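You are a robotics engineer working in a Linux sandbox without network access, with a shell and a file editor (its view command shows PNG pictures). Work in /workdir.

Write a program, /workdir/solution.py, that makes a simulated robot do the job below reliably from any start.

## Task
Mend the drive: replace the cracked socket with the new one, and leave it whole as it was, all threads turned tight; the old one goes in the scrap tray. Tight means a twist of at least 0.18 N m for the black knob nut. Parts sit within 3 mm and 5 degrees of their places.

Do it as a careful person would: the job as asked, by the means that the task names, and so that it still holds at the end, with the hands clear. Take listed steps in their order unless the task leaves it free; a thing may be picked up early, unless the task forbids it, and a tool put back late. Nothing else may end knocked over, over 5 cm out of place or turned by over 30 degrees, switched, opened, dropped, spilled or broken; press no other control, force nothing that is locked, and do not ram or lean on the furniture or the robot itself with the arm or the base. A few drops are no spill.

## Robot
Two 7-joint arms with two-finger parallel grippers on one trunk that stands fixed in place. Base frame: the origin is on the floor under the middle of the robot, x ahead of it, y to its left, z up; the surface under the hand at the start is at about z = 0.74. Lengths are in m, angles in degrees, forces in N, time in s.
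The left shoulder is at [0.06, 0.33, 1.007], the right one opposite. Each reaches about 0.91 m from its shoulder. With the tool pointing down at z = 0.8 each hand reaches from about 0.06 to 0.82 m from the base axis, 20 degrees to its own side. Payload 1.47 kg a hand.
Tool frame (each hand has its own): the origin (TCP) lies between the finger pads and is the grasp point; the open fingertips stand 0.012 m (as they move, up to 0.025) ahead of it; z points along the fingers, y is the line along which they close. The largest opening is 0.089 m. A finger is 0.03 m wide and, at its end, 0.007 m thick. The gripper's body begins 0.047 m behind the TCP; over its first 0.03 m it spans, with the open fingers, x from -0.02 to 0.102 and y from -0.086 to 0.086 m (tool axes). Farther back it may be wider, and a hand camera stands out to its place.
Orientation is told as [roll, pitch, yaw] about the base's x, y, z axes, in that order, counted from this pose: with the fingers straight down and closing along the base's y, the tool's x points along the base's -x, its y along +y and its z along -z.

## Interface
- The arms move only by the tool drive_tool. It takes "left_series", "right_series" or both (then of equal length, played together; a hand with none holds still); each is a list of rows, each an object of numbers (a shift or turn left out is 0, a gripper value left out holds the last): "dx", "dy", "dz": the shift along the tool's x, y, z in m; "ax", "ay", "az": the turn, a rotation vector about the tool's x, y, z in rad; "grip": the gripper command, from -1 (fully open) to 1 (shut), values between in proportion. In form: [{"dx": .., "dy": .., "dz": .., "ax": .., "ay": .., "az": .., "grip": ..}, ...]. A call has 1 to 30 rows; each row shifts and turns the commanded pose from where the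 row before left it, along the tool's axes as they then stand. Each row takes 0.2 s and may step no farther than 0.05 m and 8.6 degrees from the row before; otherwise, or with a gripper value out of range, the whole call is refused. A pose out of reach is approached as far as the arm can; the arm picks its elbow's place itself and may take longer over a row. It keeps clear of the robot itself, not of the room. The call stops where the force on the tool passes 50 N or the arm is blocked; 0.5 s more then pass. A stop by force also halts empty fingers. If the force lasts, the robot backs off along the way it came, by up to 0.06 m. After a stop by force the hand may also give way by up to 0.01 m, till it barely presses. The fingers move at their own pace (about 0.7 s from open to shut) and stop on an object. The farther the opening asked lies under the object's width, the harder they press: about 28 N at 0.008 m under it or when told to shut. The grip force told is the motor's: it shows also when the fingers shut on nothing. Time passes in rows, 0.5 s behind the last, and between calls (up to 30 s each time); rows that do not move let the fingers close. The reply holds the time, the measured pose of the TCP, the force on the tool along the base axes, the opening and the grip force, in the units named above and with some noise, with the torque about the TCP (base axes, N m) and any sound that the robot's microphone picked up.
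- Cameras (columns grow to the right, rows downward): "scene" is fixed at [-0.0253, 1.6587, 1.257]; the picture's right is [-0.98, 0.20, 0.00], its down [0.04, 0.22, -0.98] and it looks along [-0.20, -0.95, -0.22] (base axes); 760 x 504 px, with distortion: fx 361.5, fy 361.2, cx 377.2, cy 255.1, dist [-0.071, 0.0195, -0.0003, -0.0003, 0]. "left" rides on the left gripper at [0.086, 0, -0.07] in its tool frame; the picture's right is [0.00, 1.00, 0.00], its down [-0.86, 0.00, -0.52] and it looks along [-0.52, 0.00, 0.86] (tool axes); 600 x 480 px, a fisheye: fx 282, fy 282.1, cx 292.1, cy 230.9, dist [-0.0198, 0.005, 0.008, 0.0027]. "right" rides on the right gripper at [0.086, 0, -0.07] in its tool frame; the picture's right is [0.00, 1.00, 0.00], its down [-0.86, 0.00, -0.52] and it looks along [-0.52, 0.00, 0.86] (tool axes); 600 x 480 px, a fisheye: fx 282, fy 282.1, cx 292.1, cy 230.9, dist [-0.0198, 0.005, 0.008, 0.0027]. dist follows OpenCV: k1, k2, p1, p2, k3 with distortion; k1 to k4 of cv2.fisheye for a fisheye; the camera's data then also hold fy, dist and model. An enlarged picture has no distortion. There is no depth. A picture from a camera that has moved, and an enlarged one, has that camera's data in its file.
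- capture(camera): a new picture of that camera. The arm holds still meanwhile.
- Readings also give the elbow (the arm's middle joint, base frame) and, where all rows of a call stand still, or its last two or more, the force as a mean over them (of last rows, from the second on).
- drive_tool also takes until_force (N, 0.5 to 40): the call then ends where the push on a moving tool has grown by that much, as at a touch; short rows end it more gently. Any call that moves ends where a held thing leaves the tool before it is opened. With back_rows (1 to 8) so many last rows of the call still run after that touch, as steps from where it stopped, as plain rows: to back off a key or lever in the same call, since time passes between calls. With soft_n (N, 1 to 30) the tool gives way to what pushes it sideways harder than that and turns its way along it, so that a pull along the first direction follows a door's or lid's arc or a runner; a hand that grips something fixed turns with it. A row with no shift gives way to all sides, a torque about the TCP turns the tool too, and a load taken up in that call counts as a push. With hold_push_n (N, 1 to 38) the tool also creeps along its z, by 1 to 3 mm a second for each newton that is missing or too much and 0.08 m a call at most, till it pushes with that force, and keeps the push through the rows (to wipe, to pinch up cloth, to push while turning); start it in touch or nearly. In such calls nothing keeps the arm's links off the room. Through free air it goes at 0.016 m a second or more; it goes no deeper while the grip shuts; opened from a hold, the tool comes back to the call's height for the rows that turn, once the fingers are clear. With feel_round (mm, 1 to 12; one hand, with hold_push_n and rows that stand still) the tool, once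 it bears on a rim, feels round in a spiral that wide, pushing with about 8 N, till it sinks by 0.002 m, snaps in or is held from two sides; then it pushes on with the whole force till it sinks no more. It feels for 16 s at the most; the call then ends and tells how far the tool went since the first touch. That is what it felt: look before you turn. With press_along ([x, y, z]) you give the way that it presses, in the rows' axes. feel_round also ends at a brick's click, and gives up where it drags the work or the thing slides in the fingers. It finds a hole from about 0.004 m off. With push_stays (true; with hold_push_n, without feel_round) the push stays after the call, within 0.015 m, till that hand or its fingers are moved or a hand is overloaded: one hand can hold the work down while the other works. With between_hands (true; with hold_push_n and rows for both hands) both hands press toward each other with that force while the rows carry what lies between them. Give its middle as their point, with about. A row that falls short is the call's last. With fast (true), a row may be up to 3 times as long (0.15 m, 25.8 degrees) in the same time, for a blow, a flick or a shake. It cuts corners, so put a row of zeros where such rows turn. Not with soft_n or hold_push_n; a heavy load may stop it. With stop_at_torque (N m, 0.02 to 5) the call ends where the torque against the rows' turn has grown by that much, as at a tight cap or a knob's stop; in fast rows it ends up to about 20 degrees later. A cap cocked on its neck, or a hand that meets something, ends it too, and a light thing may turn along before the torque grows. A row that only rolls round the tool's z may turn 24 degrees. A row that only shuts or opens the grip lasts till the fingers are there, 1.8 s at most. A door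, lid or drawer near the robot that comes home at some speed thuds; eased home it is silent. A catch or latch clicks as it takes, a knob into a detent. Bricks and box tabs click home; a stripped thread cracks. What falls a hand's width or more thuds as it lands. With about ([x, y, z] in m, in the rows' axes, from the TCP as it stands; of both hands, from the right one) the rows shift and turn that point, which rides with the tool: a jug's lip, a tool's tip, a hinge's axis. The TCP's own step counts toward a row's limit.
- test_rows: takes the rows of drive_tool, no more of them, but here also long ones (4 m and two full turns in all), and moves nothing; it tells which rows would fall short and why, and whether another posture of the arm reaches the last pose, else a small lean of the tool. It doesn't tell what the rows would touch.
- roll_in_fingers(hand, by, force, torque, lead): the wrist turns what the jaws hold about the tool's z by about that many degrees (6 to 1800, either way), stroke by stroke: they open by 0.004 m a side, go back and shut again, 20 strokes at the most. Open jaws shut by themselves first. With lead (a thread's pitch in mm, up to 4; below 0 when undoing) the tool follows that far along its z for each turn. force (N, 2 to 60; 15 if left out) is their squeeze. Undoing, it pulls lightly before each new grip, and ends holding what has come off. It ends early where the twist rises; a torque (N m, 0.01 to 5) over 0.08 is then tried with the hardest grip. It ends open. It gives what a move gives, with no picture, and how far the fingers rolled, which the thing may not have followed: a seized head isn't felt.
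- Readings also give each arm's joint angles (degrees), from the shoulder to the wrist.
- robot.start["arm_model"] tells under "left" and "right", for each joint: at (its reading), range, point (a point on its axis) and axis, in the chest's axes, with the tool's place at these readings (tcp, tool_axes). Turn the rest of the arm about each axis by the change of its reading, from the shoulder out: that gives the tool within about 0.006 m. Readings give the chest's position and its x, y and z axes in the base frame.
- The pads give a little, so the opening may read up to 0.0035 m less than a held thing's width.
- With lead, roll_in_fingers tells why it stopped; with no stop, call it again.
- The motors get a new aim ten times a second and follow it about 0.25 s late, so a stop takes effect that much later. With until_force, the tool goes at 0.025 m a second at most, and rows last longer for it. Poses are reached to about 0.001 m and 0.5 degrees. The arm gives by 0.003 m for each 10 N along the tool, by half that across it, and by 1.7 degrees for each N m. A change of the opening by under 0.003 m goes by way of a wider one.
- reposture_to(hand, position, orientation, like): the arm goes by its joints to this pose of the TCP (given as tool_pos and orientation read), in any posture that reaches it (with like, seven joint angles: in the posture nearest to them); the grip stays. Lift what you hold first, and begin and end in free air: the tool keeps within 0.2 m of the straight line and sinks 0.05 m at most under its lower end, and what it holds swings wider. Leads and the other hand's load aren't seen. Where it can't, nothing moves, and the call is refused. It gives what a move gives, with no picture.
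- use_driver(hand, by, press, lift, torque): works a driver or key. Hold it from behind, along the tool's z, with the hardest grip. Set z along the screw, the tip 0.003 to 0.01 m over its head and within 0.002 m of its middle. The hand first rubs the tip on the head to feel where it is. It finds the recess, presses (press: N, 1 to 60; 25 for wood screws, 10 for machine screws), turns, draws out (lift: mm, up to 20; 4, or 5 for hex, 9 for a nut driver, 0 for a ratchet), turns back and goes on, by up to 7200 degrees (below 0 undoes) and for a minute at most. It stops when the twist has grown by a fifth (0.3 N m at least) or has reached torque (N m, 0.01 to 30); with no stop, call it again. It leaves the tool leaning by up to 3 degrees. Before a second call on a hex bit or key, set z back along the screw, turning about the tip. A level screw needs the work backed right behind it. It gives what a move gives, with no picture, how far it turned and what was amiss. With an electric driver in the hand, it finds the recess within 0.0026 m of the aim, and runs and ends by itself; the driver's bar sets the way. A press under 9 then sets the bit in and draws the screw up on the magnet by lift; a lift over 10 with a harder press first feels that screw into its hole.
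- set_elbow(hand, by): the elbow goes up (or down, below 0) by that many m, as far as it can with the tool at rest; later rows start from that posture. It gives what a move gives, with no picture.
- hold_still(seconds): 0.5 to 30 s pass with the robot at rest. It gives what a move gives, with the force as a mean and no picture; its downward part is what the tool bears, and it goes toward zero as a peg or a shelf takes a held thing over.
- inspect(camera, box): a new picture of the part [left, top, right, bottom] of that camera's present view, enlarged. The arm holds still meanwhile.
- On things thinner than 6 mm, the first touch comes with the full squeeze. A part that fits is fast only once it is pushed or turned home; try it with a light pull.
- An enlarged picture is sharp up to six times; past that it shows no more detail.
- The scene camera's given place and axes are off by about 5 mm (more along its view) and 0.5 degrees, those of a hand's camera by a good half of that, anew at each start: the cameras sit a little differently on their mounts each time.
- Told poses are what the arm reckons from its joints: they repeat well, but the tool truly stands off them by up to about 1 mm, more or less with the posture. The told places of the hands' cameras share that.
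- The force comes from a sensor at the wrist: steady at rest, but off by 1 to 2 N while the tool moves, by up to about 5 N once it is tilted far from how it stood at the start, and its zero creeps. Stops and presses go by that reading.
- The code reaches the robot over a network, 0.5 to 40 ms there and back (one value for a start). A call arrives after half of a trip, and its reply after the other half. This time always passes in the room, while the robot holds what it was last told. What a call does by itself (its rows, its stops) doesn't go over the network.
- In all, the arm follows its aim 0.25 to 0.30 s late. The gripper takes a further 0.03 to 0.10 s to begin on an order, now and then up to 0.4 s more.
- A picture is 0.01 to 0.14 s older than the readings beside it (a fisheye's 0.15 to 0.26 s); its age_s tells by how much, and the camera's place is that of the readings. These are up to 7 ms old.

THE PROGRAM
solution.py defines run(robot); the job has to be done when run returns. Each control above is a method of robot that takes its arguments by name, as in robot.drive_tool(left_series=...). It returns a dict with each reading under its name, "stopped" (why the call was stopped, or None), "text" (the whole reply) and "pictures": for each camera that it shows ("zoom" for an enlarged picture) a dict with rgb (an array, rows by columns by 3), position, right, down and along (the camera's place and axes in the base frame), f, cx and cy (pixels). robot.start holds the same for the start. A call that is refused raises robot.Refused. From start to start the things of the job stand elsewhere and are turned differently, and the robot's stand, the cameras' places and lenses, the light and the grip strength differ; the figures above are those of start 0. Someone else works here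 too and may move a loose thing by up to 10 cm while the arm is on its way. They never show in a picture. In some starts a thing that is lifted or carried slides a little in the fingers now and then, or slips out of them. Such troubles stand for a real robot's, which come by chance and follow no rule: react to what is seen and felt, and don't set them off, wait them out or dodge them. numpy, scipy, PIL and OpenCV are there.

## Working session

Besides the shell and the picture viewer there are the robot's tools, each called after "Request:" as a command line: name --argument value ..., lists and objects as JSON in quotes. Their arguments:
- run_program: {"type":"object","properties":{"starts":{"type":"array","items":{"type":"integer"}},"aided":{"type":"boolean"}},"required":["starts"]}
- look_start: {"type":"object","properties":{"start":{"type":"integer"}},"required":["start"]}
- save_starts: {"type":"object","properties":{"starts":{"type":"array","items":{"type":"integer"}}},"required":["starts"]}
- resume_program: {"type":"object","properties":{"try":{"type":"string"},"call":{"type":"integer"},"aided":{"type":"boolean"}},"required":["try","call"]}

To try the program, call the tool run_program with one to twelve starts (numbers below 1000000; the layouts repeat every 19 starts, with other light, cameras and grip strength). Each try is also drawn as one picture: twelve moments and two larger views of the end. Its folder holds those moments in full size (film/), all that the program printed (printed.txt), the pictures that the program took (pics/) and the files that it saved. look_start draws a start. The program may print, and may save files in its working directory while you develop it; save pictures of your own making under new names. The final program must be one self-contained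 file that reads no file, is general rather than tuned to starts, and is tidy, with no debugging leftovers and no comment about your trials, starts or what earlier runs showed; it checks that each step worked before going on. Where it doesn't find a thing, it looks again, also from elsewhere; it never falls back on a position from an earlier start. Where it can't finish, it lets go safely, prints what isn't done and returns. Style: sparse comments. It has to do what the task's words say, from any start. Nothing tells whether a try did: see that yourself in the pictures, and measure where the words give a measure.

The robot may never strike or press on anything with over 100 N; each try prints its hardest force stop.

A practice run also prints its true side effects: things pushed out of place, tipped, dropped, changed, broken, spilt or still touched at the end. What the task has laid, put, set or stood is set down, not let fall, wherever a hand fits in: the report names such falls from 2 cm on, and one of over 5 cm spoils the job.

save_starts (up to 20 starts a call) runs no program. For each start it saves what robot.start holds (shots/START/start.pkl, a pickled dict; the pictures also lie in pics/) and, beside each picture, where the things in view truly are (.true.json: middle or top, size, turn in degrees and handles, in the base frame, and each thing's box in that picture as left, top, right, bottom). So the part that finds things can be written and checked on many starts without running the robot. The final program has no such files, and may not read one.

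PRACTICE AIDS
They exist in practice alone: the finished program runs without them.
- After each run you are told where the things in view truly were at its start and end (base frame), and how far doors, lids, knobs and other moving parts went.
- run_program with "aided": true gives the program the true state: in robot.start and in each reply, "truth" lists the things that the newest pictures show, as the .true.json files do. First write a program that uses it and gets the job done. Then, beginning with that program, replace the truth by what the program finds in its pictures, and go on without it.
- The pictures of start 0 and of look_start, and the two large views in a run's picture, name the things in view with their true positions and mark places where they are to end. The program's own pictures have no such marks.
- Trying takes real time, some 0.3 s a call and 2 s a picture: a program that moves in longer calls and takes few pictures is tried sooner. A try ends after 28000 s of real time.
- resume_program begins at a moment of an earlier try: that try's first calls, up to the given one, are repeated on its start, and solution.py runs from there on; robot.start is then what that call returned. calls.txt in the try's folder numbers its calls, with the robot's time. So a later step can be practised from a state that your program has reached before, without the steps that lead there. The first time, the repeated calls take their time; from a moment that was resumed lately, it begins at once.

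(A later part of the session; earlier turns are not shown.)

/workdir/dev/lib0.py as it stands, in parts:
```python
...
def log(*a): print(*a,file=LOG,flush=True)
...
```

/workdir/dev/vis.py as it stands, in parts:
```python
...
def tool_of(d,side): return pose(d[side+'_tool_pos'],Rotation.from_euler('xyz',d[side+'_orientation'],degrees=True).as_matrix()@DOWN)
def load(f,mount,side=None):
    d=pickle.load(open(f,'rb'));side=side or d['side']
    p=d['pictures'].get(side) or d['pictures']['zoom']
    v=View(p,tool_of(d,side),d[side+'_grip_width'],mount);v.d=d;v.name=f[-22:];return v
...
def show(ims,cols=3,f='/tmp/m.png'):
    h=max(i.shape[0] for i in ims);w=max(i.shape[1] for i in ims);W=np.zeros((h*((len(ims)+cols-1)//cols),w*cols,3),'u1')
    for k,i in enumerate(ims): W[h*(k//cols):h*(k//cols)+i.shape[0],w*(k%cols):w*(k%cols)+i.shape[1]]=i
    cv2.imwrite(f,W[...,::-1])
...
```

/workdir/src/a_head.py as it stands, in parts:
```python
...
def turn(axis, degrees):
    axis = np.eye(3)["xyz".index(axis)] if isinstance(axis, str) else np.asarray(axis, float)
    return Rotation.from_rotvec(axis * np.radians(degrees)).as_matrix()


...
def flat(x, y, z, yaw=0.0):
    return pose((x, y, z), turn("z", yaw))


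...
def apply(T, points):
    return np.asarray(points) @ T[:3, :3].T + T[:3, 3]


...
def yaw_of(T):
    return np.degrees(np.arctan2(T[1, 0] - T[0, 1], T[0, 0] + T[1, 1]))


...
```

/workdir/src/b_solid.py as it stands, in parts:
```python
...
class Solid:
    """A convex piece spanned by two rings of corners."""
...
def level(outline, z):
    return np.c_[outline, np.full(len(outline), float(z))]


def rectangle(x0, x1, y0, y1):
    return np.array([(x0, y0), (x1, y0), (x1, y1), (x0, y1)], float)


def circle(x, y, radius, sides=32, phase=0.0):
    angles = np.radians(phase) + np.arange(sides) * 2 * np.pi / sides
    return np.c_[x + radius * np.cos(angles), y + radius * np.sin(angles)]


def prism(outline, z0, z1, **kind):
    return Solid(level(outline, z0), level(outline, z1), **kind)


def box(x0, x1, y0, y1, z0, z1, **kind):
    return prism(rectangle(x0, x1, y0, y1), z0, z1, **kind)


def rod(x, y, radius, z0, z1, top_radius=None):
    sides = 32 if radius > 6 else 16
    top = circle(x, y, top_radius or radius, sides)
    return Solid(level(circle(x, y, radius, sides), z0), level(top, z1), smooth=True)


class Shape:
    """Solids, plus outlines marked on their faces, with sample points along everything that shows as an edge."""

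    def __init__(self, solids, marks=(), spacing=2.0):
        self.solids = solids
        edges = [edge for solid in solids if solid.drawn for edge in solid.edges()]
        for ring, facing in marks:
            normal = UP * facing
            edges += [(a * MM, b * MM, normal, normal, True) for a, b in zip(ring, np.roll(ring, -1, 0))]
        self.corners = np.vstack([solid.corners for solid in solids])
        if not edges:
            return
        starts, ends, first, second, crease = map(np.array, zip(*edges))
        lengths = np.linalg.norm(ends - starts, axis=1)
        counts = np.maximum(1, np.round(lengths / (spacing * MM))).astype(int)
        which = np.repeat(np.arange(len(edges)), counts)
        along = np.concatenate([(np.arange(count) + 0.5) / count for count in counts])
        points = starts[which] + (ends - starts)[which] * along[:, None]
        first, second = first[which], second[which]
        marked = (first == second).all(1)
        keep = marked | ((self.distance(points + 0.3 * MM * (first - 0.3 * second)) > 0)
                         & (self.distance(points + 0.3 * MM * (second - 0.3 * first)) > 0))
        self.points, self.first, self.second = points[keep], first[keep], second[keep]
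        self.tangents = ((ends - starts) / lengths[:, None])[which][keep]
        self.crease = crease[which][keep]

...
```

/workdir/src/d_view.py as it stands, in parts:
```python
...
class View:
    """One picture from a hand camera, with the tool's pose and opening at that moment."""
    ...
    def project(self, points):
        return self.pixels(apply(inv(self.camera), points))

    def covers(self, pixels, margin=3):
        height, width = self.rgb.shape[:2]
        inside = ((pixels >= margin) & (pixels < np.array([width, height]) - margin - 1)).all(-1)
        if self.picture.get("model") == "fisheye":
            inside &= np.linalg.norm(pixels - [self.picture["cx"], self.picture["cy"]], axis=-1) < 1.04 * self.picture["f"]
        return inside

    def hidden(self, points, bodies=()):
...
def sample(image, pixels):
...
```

View /tmp/m.png

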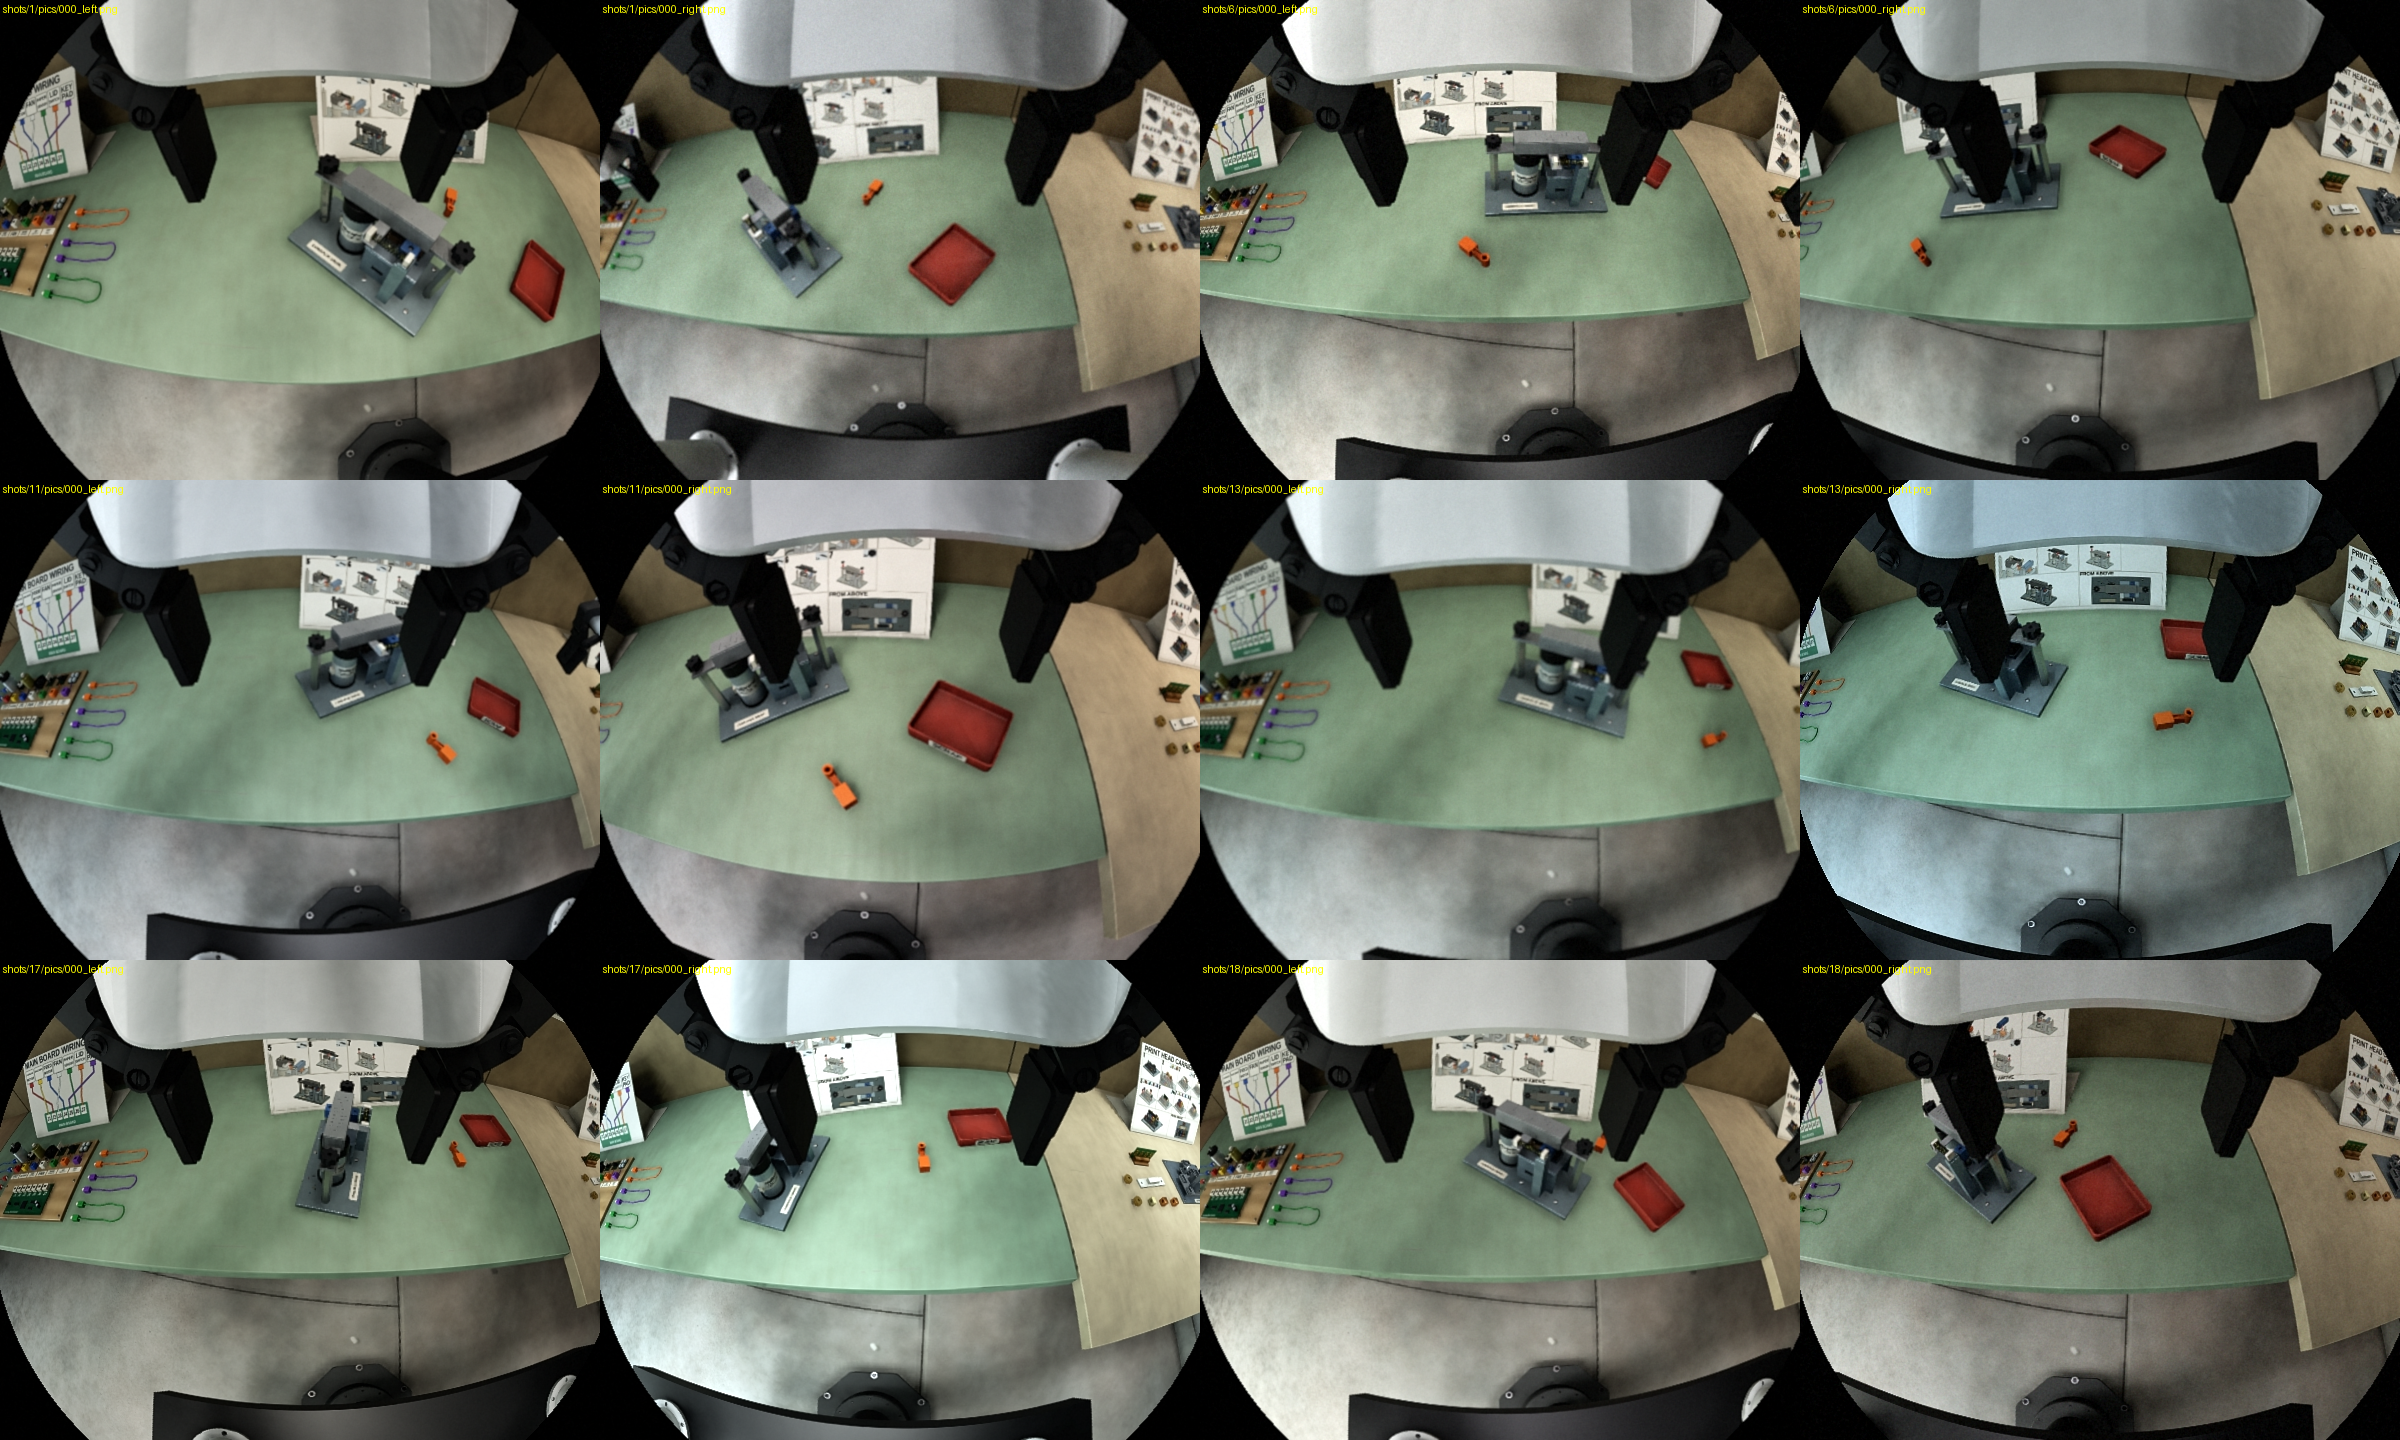

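```bash
cd /workdir; cat > src/c_parts.py <<'E'
def frame_shape():
    solids = [box(-126.9, 126.9, -68, 54, 0, 12), box(-6.9, 77.9, -35.7, 35.7, 72.4, 75.8),
              box(43.1, 61.9, -58.1, -38.1, 12, 117), box(44, 62.5, -58.5, -37.5, 117.1, 122, drawn=False),
              box(29.5, 66.5, -14.5, 14.5, 75.8, 81, drawn=False)]
    marks = [level(rectangle(-92.5, -22.3, -60.2, -44.1), 12), level(circle(-42.2, 0, 29), 20)]
    for side in (1, -1):
        solids += [box(-5, 77.8, side * 32.1, side * 35.7, 12, 72.4),
                   rod(48, side * 25, 6.5, 75.8, 96), rod(48, side * 25, 3, 96, 112.7),
                   prism(circle(side * 105, 0, 9, 6, 90), 12, 117.9), rod(side * 105, 0, 2.95, 117.9, 129.9)]
        marks += [level(circle(x, side * 46.1, 4.4, 12), 12.8) for x in (12.9, 93)]
    return Shape(solids, marks, 2.5)


def socket_shape():
    solids = [box(3.6, 33.4, -10.8, 10.8, 0, 19.5), rod(-25.5, 0, 8, 0, 23.55), box(-20, 3.6, -4.8, 4.8, 0, 11)]
    return Shape(solids, [level(circle(-25.5, 0, 5.7, 24), 23.55)], 1.5)


def keeper_shape():
    return Shape([box(-10.95, 10.95, -33.95, 33.95, 0, 20)], [level(circle(0, y, 3.65, 16), 20) for y in (25, -25)], 1.5)


def motor_shape():
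    solids = [rod(0, 0, 24, 0, 79), rod(0, 0, 26.1, 79, 105.05), box(20, 55.6, -9.8, 9.8, 88.5, 104.8),
              box(36.05, 54, -56.9, -9.8, 103, 104.75), box(36.1, 38, -56.85, -39.1, 104.75, 116.75),
              rod(0, 0, 7.25, 112, 113), rod(0, 0, 5.6, 113, 126.25), rod(0, 0, 7.25, 126.25, 127.25),
              rod(46, 0, 3.5, 73, 88.5), box(-30, -23, -6, 6, 30, 42, drawn=False)]
    return Shape(solids, [level(circle(x, y, 4.15, 12), 106.5) for x, y in ((18, 4), (-15, -9), (-18, 7))])


def spring_shape():
    coil = circle(0, 6.8, 5.75, 12)
    solids = [box(side * 23.55, side * 30.45, -6.8, 6.8, 0, 13.65) for side in (1, -1)]
    solids.append(Solid(np.c_[np.full(12, -23.55), coil], np.c_[np.full(12, 23.55), coil], drawn=False))
    return Shape(solids, spacing=1.0)


def guard_shape():
    solids = [box(-67.9, 67.9, -18.3, 18.3, 0, 28.6)]
    solids += [box(side * 67.9, side * 118, -13.85, 13.85, 1, 5.8) for side in (1, -1)]
    return Shape(solids, [level(circle(x, 0, 3.65, 16), 5.8) for x in (105, -105)], 2.5)


def nut_shape():
    lobe = np.array([(11.5, -3.5), (14.95, -1.5), (14.95, 1.5), (11.5, 3.5)])
    solids = [prism(np.vstack([lobe, -lobe]) @ turn("z", angle)[:2, :2], 7, 20) for angle in (0, 45, 90, 135)]
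    solids += [prism(circle(0, 0, 12, 16), 7, 20, drawn=False), prism(circle(0, 0, 7, 12), 0, 7, drawn=False)]
    return Shape(solids, [level(circle(0, 0, 3.35, 16), 20)], 1.2)


def tray_shape():
    dish = Solid(level(rectangle(-66, 66, -51, 51), 0), level(rectangle(-70, 70, -55, 55), 25))
    return Shape([dish], spacing=4)


E
sed -i 's/        for ring, facing in marks:/        for ring in marks:/; /            normal = UP \* facing/d; s/edges += \[(a \* MM, b \* MM, normal, normal, True)/edges += [(a * MM, b * MM, UP, UP, True)/; s/outlines marked on their faces/outlines marked on their top faces/' src/b_solid.py
cat >> dev/vis.py <<'E'

import json
def shot(i):
    d=pickle.load(open(f'/workdir/shots/{i}/start.pkl','rb'));L={}
    for c in ('left','right','scene'):
        for f in glob.glob(f'/workdir/shots/{i}/pics/*_{c}.true.json'):
            for t in json.load(open(f)):
                if 'centre' in t: L[t['name']]=flat(*t['centre'][:2],.74,t['yaw'])
    V=[View(d['pictures'][s],tool_of(d,s),d[s+'_grip_width'],np.zeros(6)) for s in ('left','right')]
    for v,s in zip(V,'LR'): v.name=f'{i}{s}';v.d=d
    if 'drive frame' in L: L['drive frame']=L['drive frame']@flat(0,.007,0)
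    return V,L
E
ls shots/3/pics; cat > dev/t4.py <<'E'
exec(open('/workdir/dev/vis.py').read())
for i in range(19):
    V,L=shot(i)
    print(i,*['%s %.3f %.3f %4.0f |'%(n[-6:],*L[n][:2,3],yaw_of(L[n])) for n in ('drive frame','new socket','scrap tray','drive leaflet') if n in L])
for i in range(0,19,2):
  V,L=shot(i)
  for v in V:
    lg=np.log(cv2.GaussianBlur(v.rgb,(0,0),1)+4)
    G=np.stack([*np.meshgrid(np.arange(.42,.7,.01),np.arange(-.15,.15,.01)+v.tool[1,3])],-1).reshape(-1,2);G=np.c_[G,np.full(len(G),.74)]
    def c(P):
        x=sample(lg,v.project(P));return np.stack([x[:,1]-(x[:,0]+x[:,2])/2,x[:,0]-x[:,2],x.mean(1)],1)
    G=G[~v.hidden(G)];b=c(G);b0=np.median(b[b[:,0]>np.median(b[:,0])],0)
    out=[]
    for n,p in [('new socket',(18,0,19)),('scrap tray',(0,0,4)),('drive frame',(0,0,146)),('drive frame',(-100,-30,12)),('drive frame',(105,0,140)),('drive leaflet',(0,-80,20))]:
        P=apply(L[n],np.array([p])*MM) if n in L else None
        out.append('       -         ' if P is None or v.hidden(P)[0] or not v.covers(v.project(P))[0] else '%5.2f %5.2f %5.2f'%tuple(c(P)[0]-b0))
    print('%3s'%v.name,b0,*out,sep=' | ')
E
python3 dev/t4.py
```

```text
000_left.json
000_left.png
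000_left.true.json
000_right.json
000_right.png
000_right.true.json
000_scene.json
000_scene.png
000_scene.true.json
0
1
2
3
4
5
6
7
8
9
10
11
12
13
14
15
16
17
18
 0L | [0.16 0.12 4.93] |        -          |        -          |        -          |        -          |        -          |        -         
 0R | [0.18 0.12 4.96] |        -          |        -          |        -          |        -          |        -          |        -         
 2L | [0.17 0.04 4.86] |        -          |        -          |        -          |        -          |        -          |        -         
 2R | [0.17 0.09 4.93] |        -          |        -          |        -          |        -          |        -          |        -         
 4L | [0.15 0.08 4.97] |        -          |        -          |        -          |        -          |        -          |        -         
 4R | [0.15 0.09 4.96] |        -          |        -          |        -          |        -          |        -          |        -         
 6L | [0.18 0.06 4.92] |        -          |        -          |        -          |        -          |        -          |        -         
 6R | [0.19 0.02 4.78] |        -          |        -          |        -          |        -          |        -          |        -         
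 8L | [0.19 0.08 4.9 ] |        -          |        -          |        -          |        -          |        -          |        -         
 8R | [0.17 0.12 4.92] |        -          |        -          |        -          |        -          |        -          |        -         
10L | [ 0.2  -0.09  4.67] |        -          |        -          |        -          |        -          |        -          |        -         
10R | [0.17 0.07 4.73] |        -          |        -          |        -          |        -          |        -          |        -         
12L | [ 0.14 -0.05  4.89] |        -          |        -          |        -          |        -          |        -          |        -         
12R | [0.13 0.04 5.16] |        -          |        -          |        -          |        -          |        -          |        -         
14L | [0.17 0.08 4.87] |        -          |        -          |        -          |        -          |        -          |        -         
14R | [ 0.17 -0.    4.85] |        -          |        -          |        -          |        -          |        -          |        -         
16L | [0.16 0.1  4.91] |        -          |        -          |        -          |        -          |        -          |        -         
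16R | [0.18 0.06 4.87] |        -          |        -          |        -          |        -          |        -          |        -         
18L | [0.17 0.04 4.79] |        -          |        -          |        -          |        -          |        -          |        -         
18R | [0.17 0.06 4.62] |        -          |        -          |        -          |        -          |        -          |        -         
```

```bash
cd /workdir; head -c 400 shots/3/pics/000_left.true.json; sed -i "s/for t in json.load(open(f)):/for t in (lambda j: j if isinstance(j,list) else j['things'])(json.load(open(f))):/" dev/vis.py; python3 dev/t4.py
```

```text
{"time_s": 0.0, "things": [{"name": "drive frame", "centre": [0.52, 0.138, 0.805], "size": [0.254, 0.123, 0.13], "yaw": -99.0, "tilt": 0, "foot_top_z": [0.74, 0.87], "box": [151, 156, 345, 264]}, {"name": "new socket", "centre": [0.547, -0.143, 0.752], "size": [0.067, 0.022, 0.024], "yaw": -127.0, "tilt": 0, "foot_top_z": [0.74, 0.764], "box": [82, 210, 117, 243]}, {"name": "keeper block", "centre0  frame 0.571 0.117 -100 | socket 0.359 0.041  -84 | p tray 0.458 -0.145  -60 |
1  frame 0.544 0.230 -132 | socket 0.663 0.054  -25 | p tray 0.484 -0.113  -44 |
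2  frame 0.608 0.150  -81 | socket 0.424 0.090  -81 | p tray 0.553 -0.223  -89 |
3  frame 0.527 0.137  -99 | socket 0.547 -0.143 -127 | p tray 0.536 -0.337  -84 | eaflet 0.731 -0.042  -87 |
4  frame 0.559 0.174  -85 | socket 0.406 0.010 -172 | p tray 0.573 -0.069  161 |
5  frame 0.578 0.012  -91 | socket 0.472 -0.223  -15 | p tray 0.509 -0.418  -84 |
6  frame 0.679 0.097  -87 | socket 0.518 0.235   47 |
7  frame 0.577 0.173 -152 | socket 0.449 -0.222  -54 |
8  frame 0.620 0.243  -41 | socket 0.566 -0.060  179 |
9  frame 0.605 0.242 -112 | socket 0.522 -0.177  171 | p tray 0.515 0.001  177 |
10  frame 0.575 0.192  -85 | socket 0.448 0.143  -48 | p tray 0.561 -0.026 -179 |
11  frame 0.664 0.084  -65 | socket 0.480 -0.063 -143 | p tray 0.583 -0.245 -120 |
12  frame 0.556 0.131 -122 | socket 0.557 -0.112   37 |
13  frame 0.663 0.110 -110 | socket 0.547 -0.215  101 |
14  frame 0.638 0.149  -91 | socket 0.456 0.125 -137 | p tray 0.628 -0.271  -83 |
15  frame 0.618 0.190 -123 | socket 0.592 -0.038 -113 | p tray 0.555 -0.249  -92 |
16  frame 0.538 0.161 -126 | socket 0.609 -0.054 -157 |
17  frame 0.646 0.142  -13 | socket 0.683 -0.171 -175 |
18  frame 0.639 0.142 -125 | socket 0.723 -0.042  151 | p tray 0.563 -0.121   30 |
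 0L | [0.16 0.12 4.93] | -0.01  1.19 -0.06 | -0.53  1.17 -0.56 | -0.14 -0.05 -0.02 | -0.09 -0.18 -0.19 | -0.16 -0.03 -1.78 |        -         
 0R | [0.18 0.12 4.96] | -0.05  1.03  0.04 | -0.46  0.88 -0.31 | -0.15 -0.06  0.05 | -0.10 -0.20 -0.24 | -0.15 -0.07 -1.09 |        -         
 2L | [0.17 0.04 4.86] | -0.02  1.36 -0.12 | -0.58  1.29 -0.75 | -0.15 -0.01  0.09 | -0.10 -0.16 -0.14 |        -          |        -         
 2R | [0.17 0.09 4.93] | -0.07  1.11 -0.04 | -0.52  1.11 -0.64 | -0.14 -0.05  0.04 | -0.09 -0.21 -0.30 |        -          |        -         
 4L | [0.15 0.08 4.97] | -0.00  1.36 -0.11 | -0.56  1.21 -0.56 | -0.14 -0.05 -0.11 | -0.10 -0.18 -0.35 | -0.14 -0.06 -1.47 |        -         
 4R | [0.15 0.09 4.96] | -0.05  1.01  0.06 | -0.53  1.15 -0.50 | -0.14 -0.06 -0.01 | -0.10 -0.20 -0.35 |        -          |        -         
 6L | [0.18 0.06 4.92] | -0.11  1.66 -0.29 |        -          | -0.16 -0.03  0.09 | -0.12 -0.17 -0.23 |        -          |        -         
 6R | [0.19 0.02 4.78] | -0.07  1.84 -0.36 |        -          |        -          | -0.12 -0.19 -0.24 | -0.16 -0.12 -1.80 |        -         
 8L | [0.19 0.08 4.9 ] | -0.04  1.62 -0.26 |        -          | -0.16 -0.07 -0.11 | -0.12 -0.18 -0.06 |        -          |        -         
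 8R | [0.17 0.12 4.92] | -0.06  1.35 -0.18 |        -          | -0.13 -0.07 -0.03 | -0.09 -0.20 -0.18 |        -          |        -         
10L | [ 0.2  -0.09  4.67] | -0.12  1.76 -0.29 | -0.61  1.34 -0.65 | -0.16 -0.03  0.06 | -0.13 -0.19 -0.19 | -0.14 -0.07 -1.69 |        -         
10R | [0.17 0.07 4.73] | -0.09  1.54 -0.14 | -0.60  1.28 -0.58 | -0.16 -0.06  0.13 | -0.12 -0.22 -0.26 | -0.20 -0.09 -1.29 |        -         
12L | [ 0.14 -0.05  4.89] |  0.01  1.47 -0.22 |        -          | -0.14 -0.04  0.09 | -0.10 -0.16 -0.26 | -0.17 -0.09 -1.18 |        -         
12R | [0.13 0.04 5.16] |  0.02  1.38 -0.27 |        -          | -0.13 -0.05  0.02 |  0.01  0.23 -0.58 | -0.21 -0.15 -2.00 |        -         
14L | [0.17 0.08 4.87] | -0.07  1.45 -0.10 | -0.63  1.41 -0.98 | -0.16 -0.03 -0.01 | -0.11 -0.19 -0.37 |        -          |        -         
14R | [ 0.17 -0.    4.85] | -0.08  1.21 -0.02 | -0.59  1.25 -0.84 | -0.15 -0.05  0.02 | -0.10 -0.20 -0.34 | -0.03  0.08 -2.50 |        -         
16L | [0.16 0.1  4.91] | -0.03  1.61 -0.32 |        -          | -0.13 -0.01 -0.07 | -0.10 -0.16 -0.32 | -0.17 -0.03 -2.10 |        -         
16R | [0.18 0.06 4.87] | -0.01  1.52 -0.23 |        -          | -0.15 -0.06 -0.01 | -0.11 -0.22 -0.27 | -0.16 -0.11 -2.16 |        -         
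18L | [0.17 0.04 4.79] | -0.06  1.89 -0.38 | -0.64  1.38 -0.75 | -0.16 -0.03 -0.04 | -0.12 -0.17 -0.36 | -0.20 -0.09 -1.92 |        -         
18R | [0.17 0.06 4.62] | -0.08  1.70 -0.26 | -0.60  1.18 -0.53 |        -          | -0.15 -0.03  0.51 |        -          |        -         
```

```bash
cd /workdir; cat > dev/t5.py <<'E'
exec(open('/workdir/dev/vis.py').read())
def hues(v):
    lg=np.log(cv2.GaussianBlur(v.rgb,(0,0),1.2)+4)
    return np.dstack([lg[...,1]-(lg[...,0]+lg[...,2])/2,lg[...,0]-lg[...,2],lg.mean(2)])
def bench(v,h):
    G=np.stack([*np.meshgrid(np.arange(-.3,.3,.005),np.arange(-.3,.3,.005))],-1).reshape(-1,2)+v.tool[:2,3];G=np.c_[G,np.full(len(G),.74)]
    u=v.project(G);u=u[v.covers(u)&~v.hidden(G)];b=sample(h,u)
    b=b[(np.abs(b[:,1])<.4)&(b[:,2]>3.8)]
    return np.median(b[b[:,0]>np.percentile(b[:,0],90)-.07],0)
ims=[]
V=[shot(i)[0][k] for i,k in ((1,0),(13,0),(13,1),(17,1),(10,0),(12,1))]+[load('/workdir/runs/'+f+'.pkl',np.zeros(6),'left') for f in ('011_start0/gB_1','010_start0/mB_1','010_start0/sB_1','011_start0/tA_0','011_start0/fB_1','011_start0/kB_1')]
for v in V:
    h=hues(v);b=bench(v,h);print(v.name,b);h-=b
    ramp=lambda x,a,b:np.clip((x-a)/(b-a),0,1)
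    odd=np.maximum(ramp(np.hypot(np.minimum(h[...,0],0)/.09,h[...,1]/.3),.75,1.15),ramp(h[...,2],-1.0,-1.4))
    warm=ramp(h[...,1],.6,.9);red=ramp(h[...,0],-.28,-.4)
    im=np.dstack([np.maximum(odd*.6,warm),odd*.6*(1-warm)+warm*(1-red)*.6,odd*.6*(1-warm)])*255
    ims.append(np.ascontiguousarray((im*.8+v.rgb*.2).astype('u1')[::-1,::-1]))
show(ims,4)
E
python3 dev/t5.py
```

```text
1L [0.16 0.09 5.  ]
13L [0.18 0.04 4.89]
13R [ 0.2  -0.13  4.94]
17R [ 0.18 -0.04  5.18]
10L [ 0.2  -0.1   4.69]
12R [0.13 0.03 5.19]
ns/011_start0/gB_1.pkl [0.18 0.11 4.79]
ns/010_start0/mB_1.pkl [0.16 0.1  5.  ]
ns/010_start0/sB_1.pkl [0.19 0.1  4.62]
ns/011_start0/tA_0.pkl [0.15 0.13 4.98]
ns/011_start0/fB_1.pkl [0.15 0.13 5.02]
ns/011_start0/kB_1.pkl [0.19 0.1  4.44]
```

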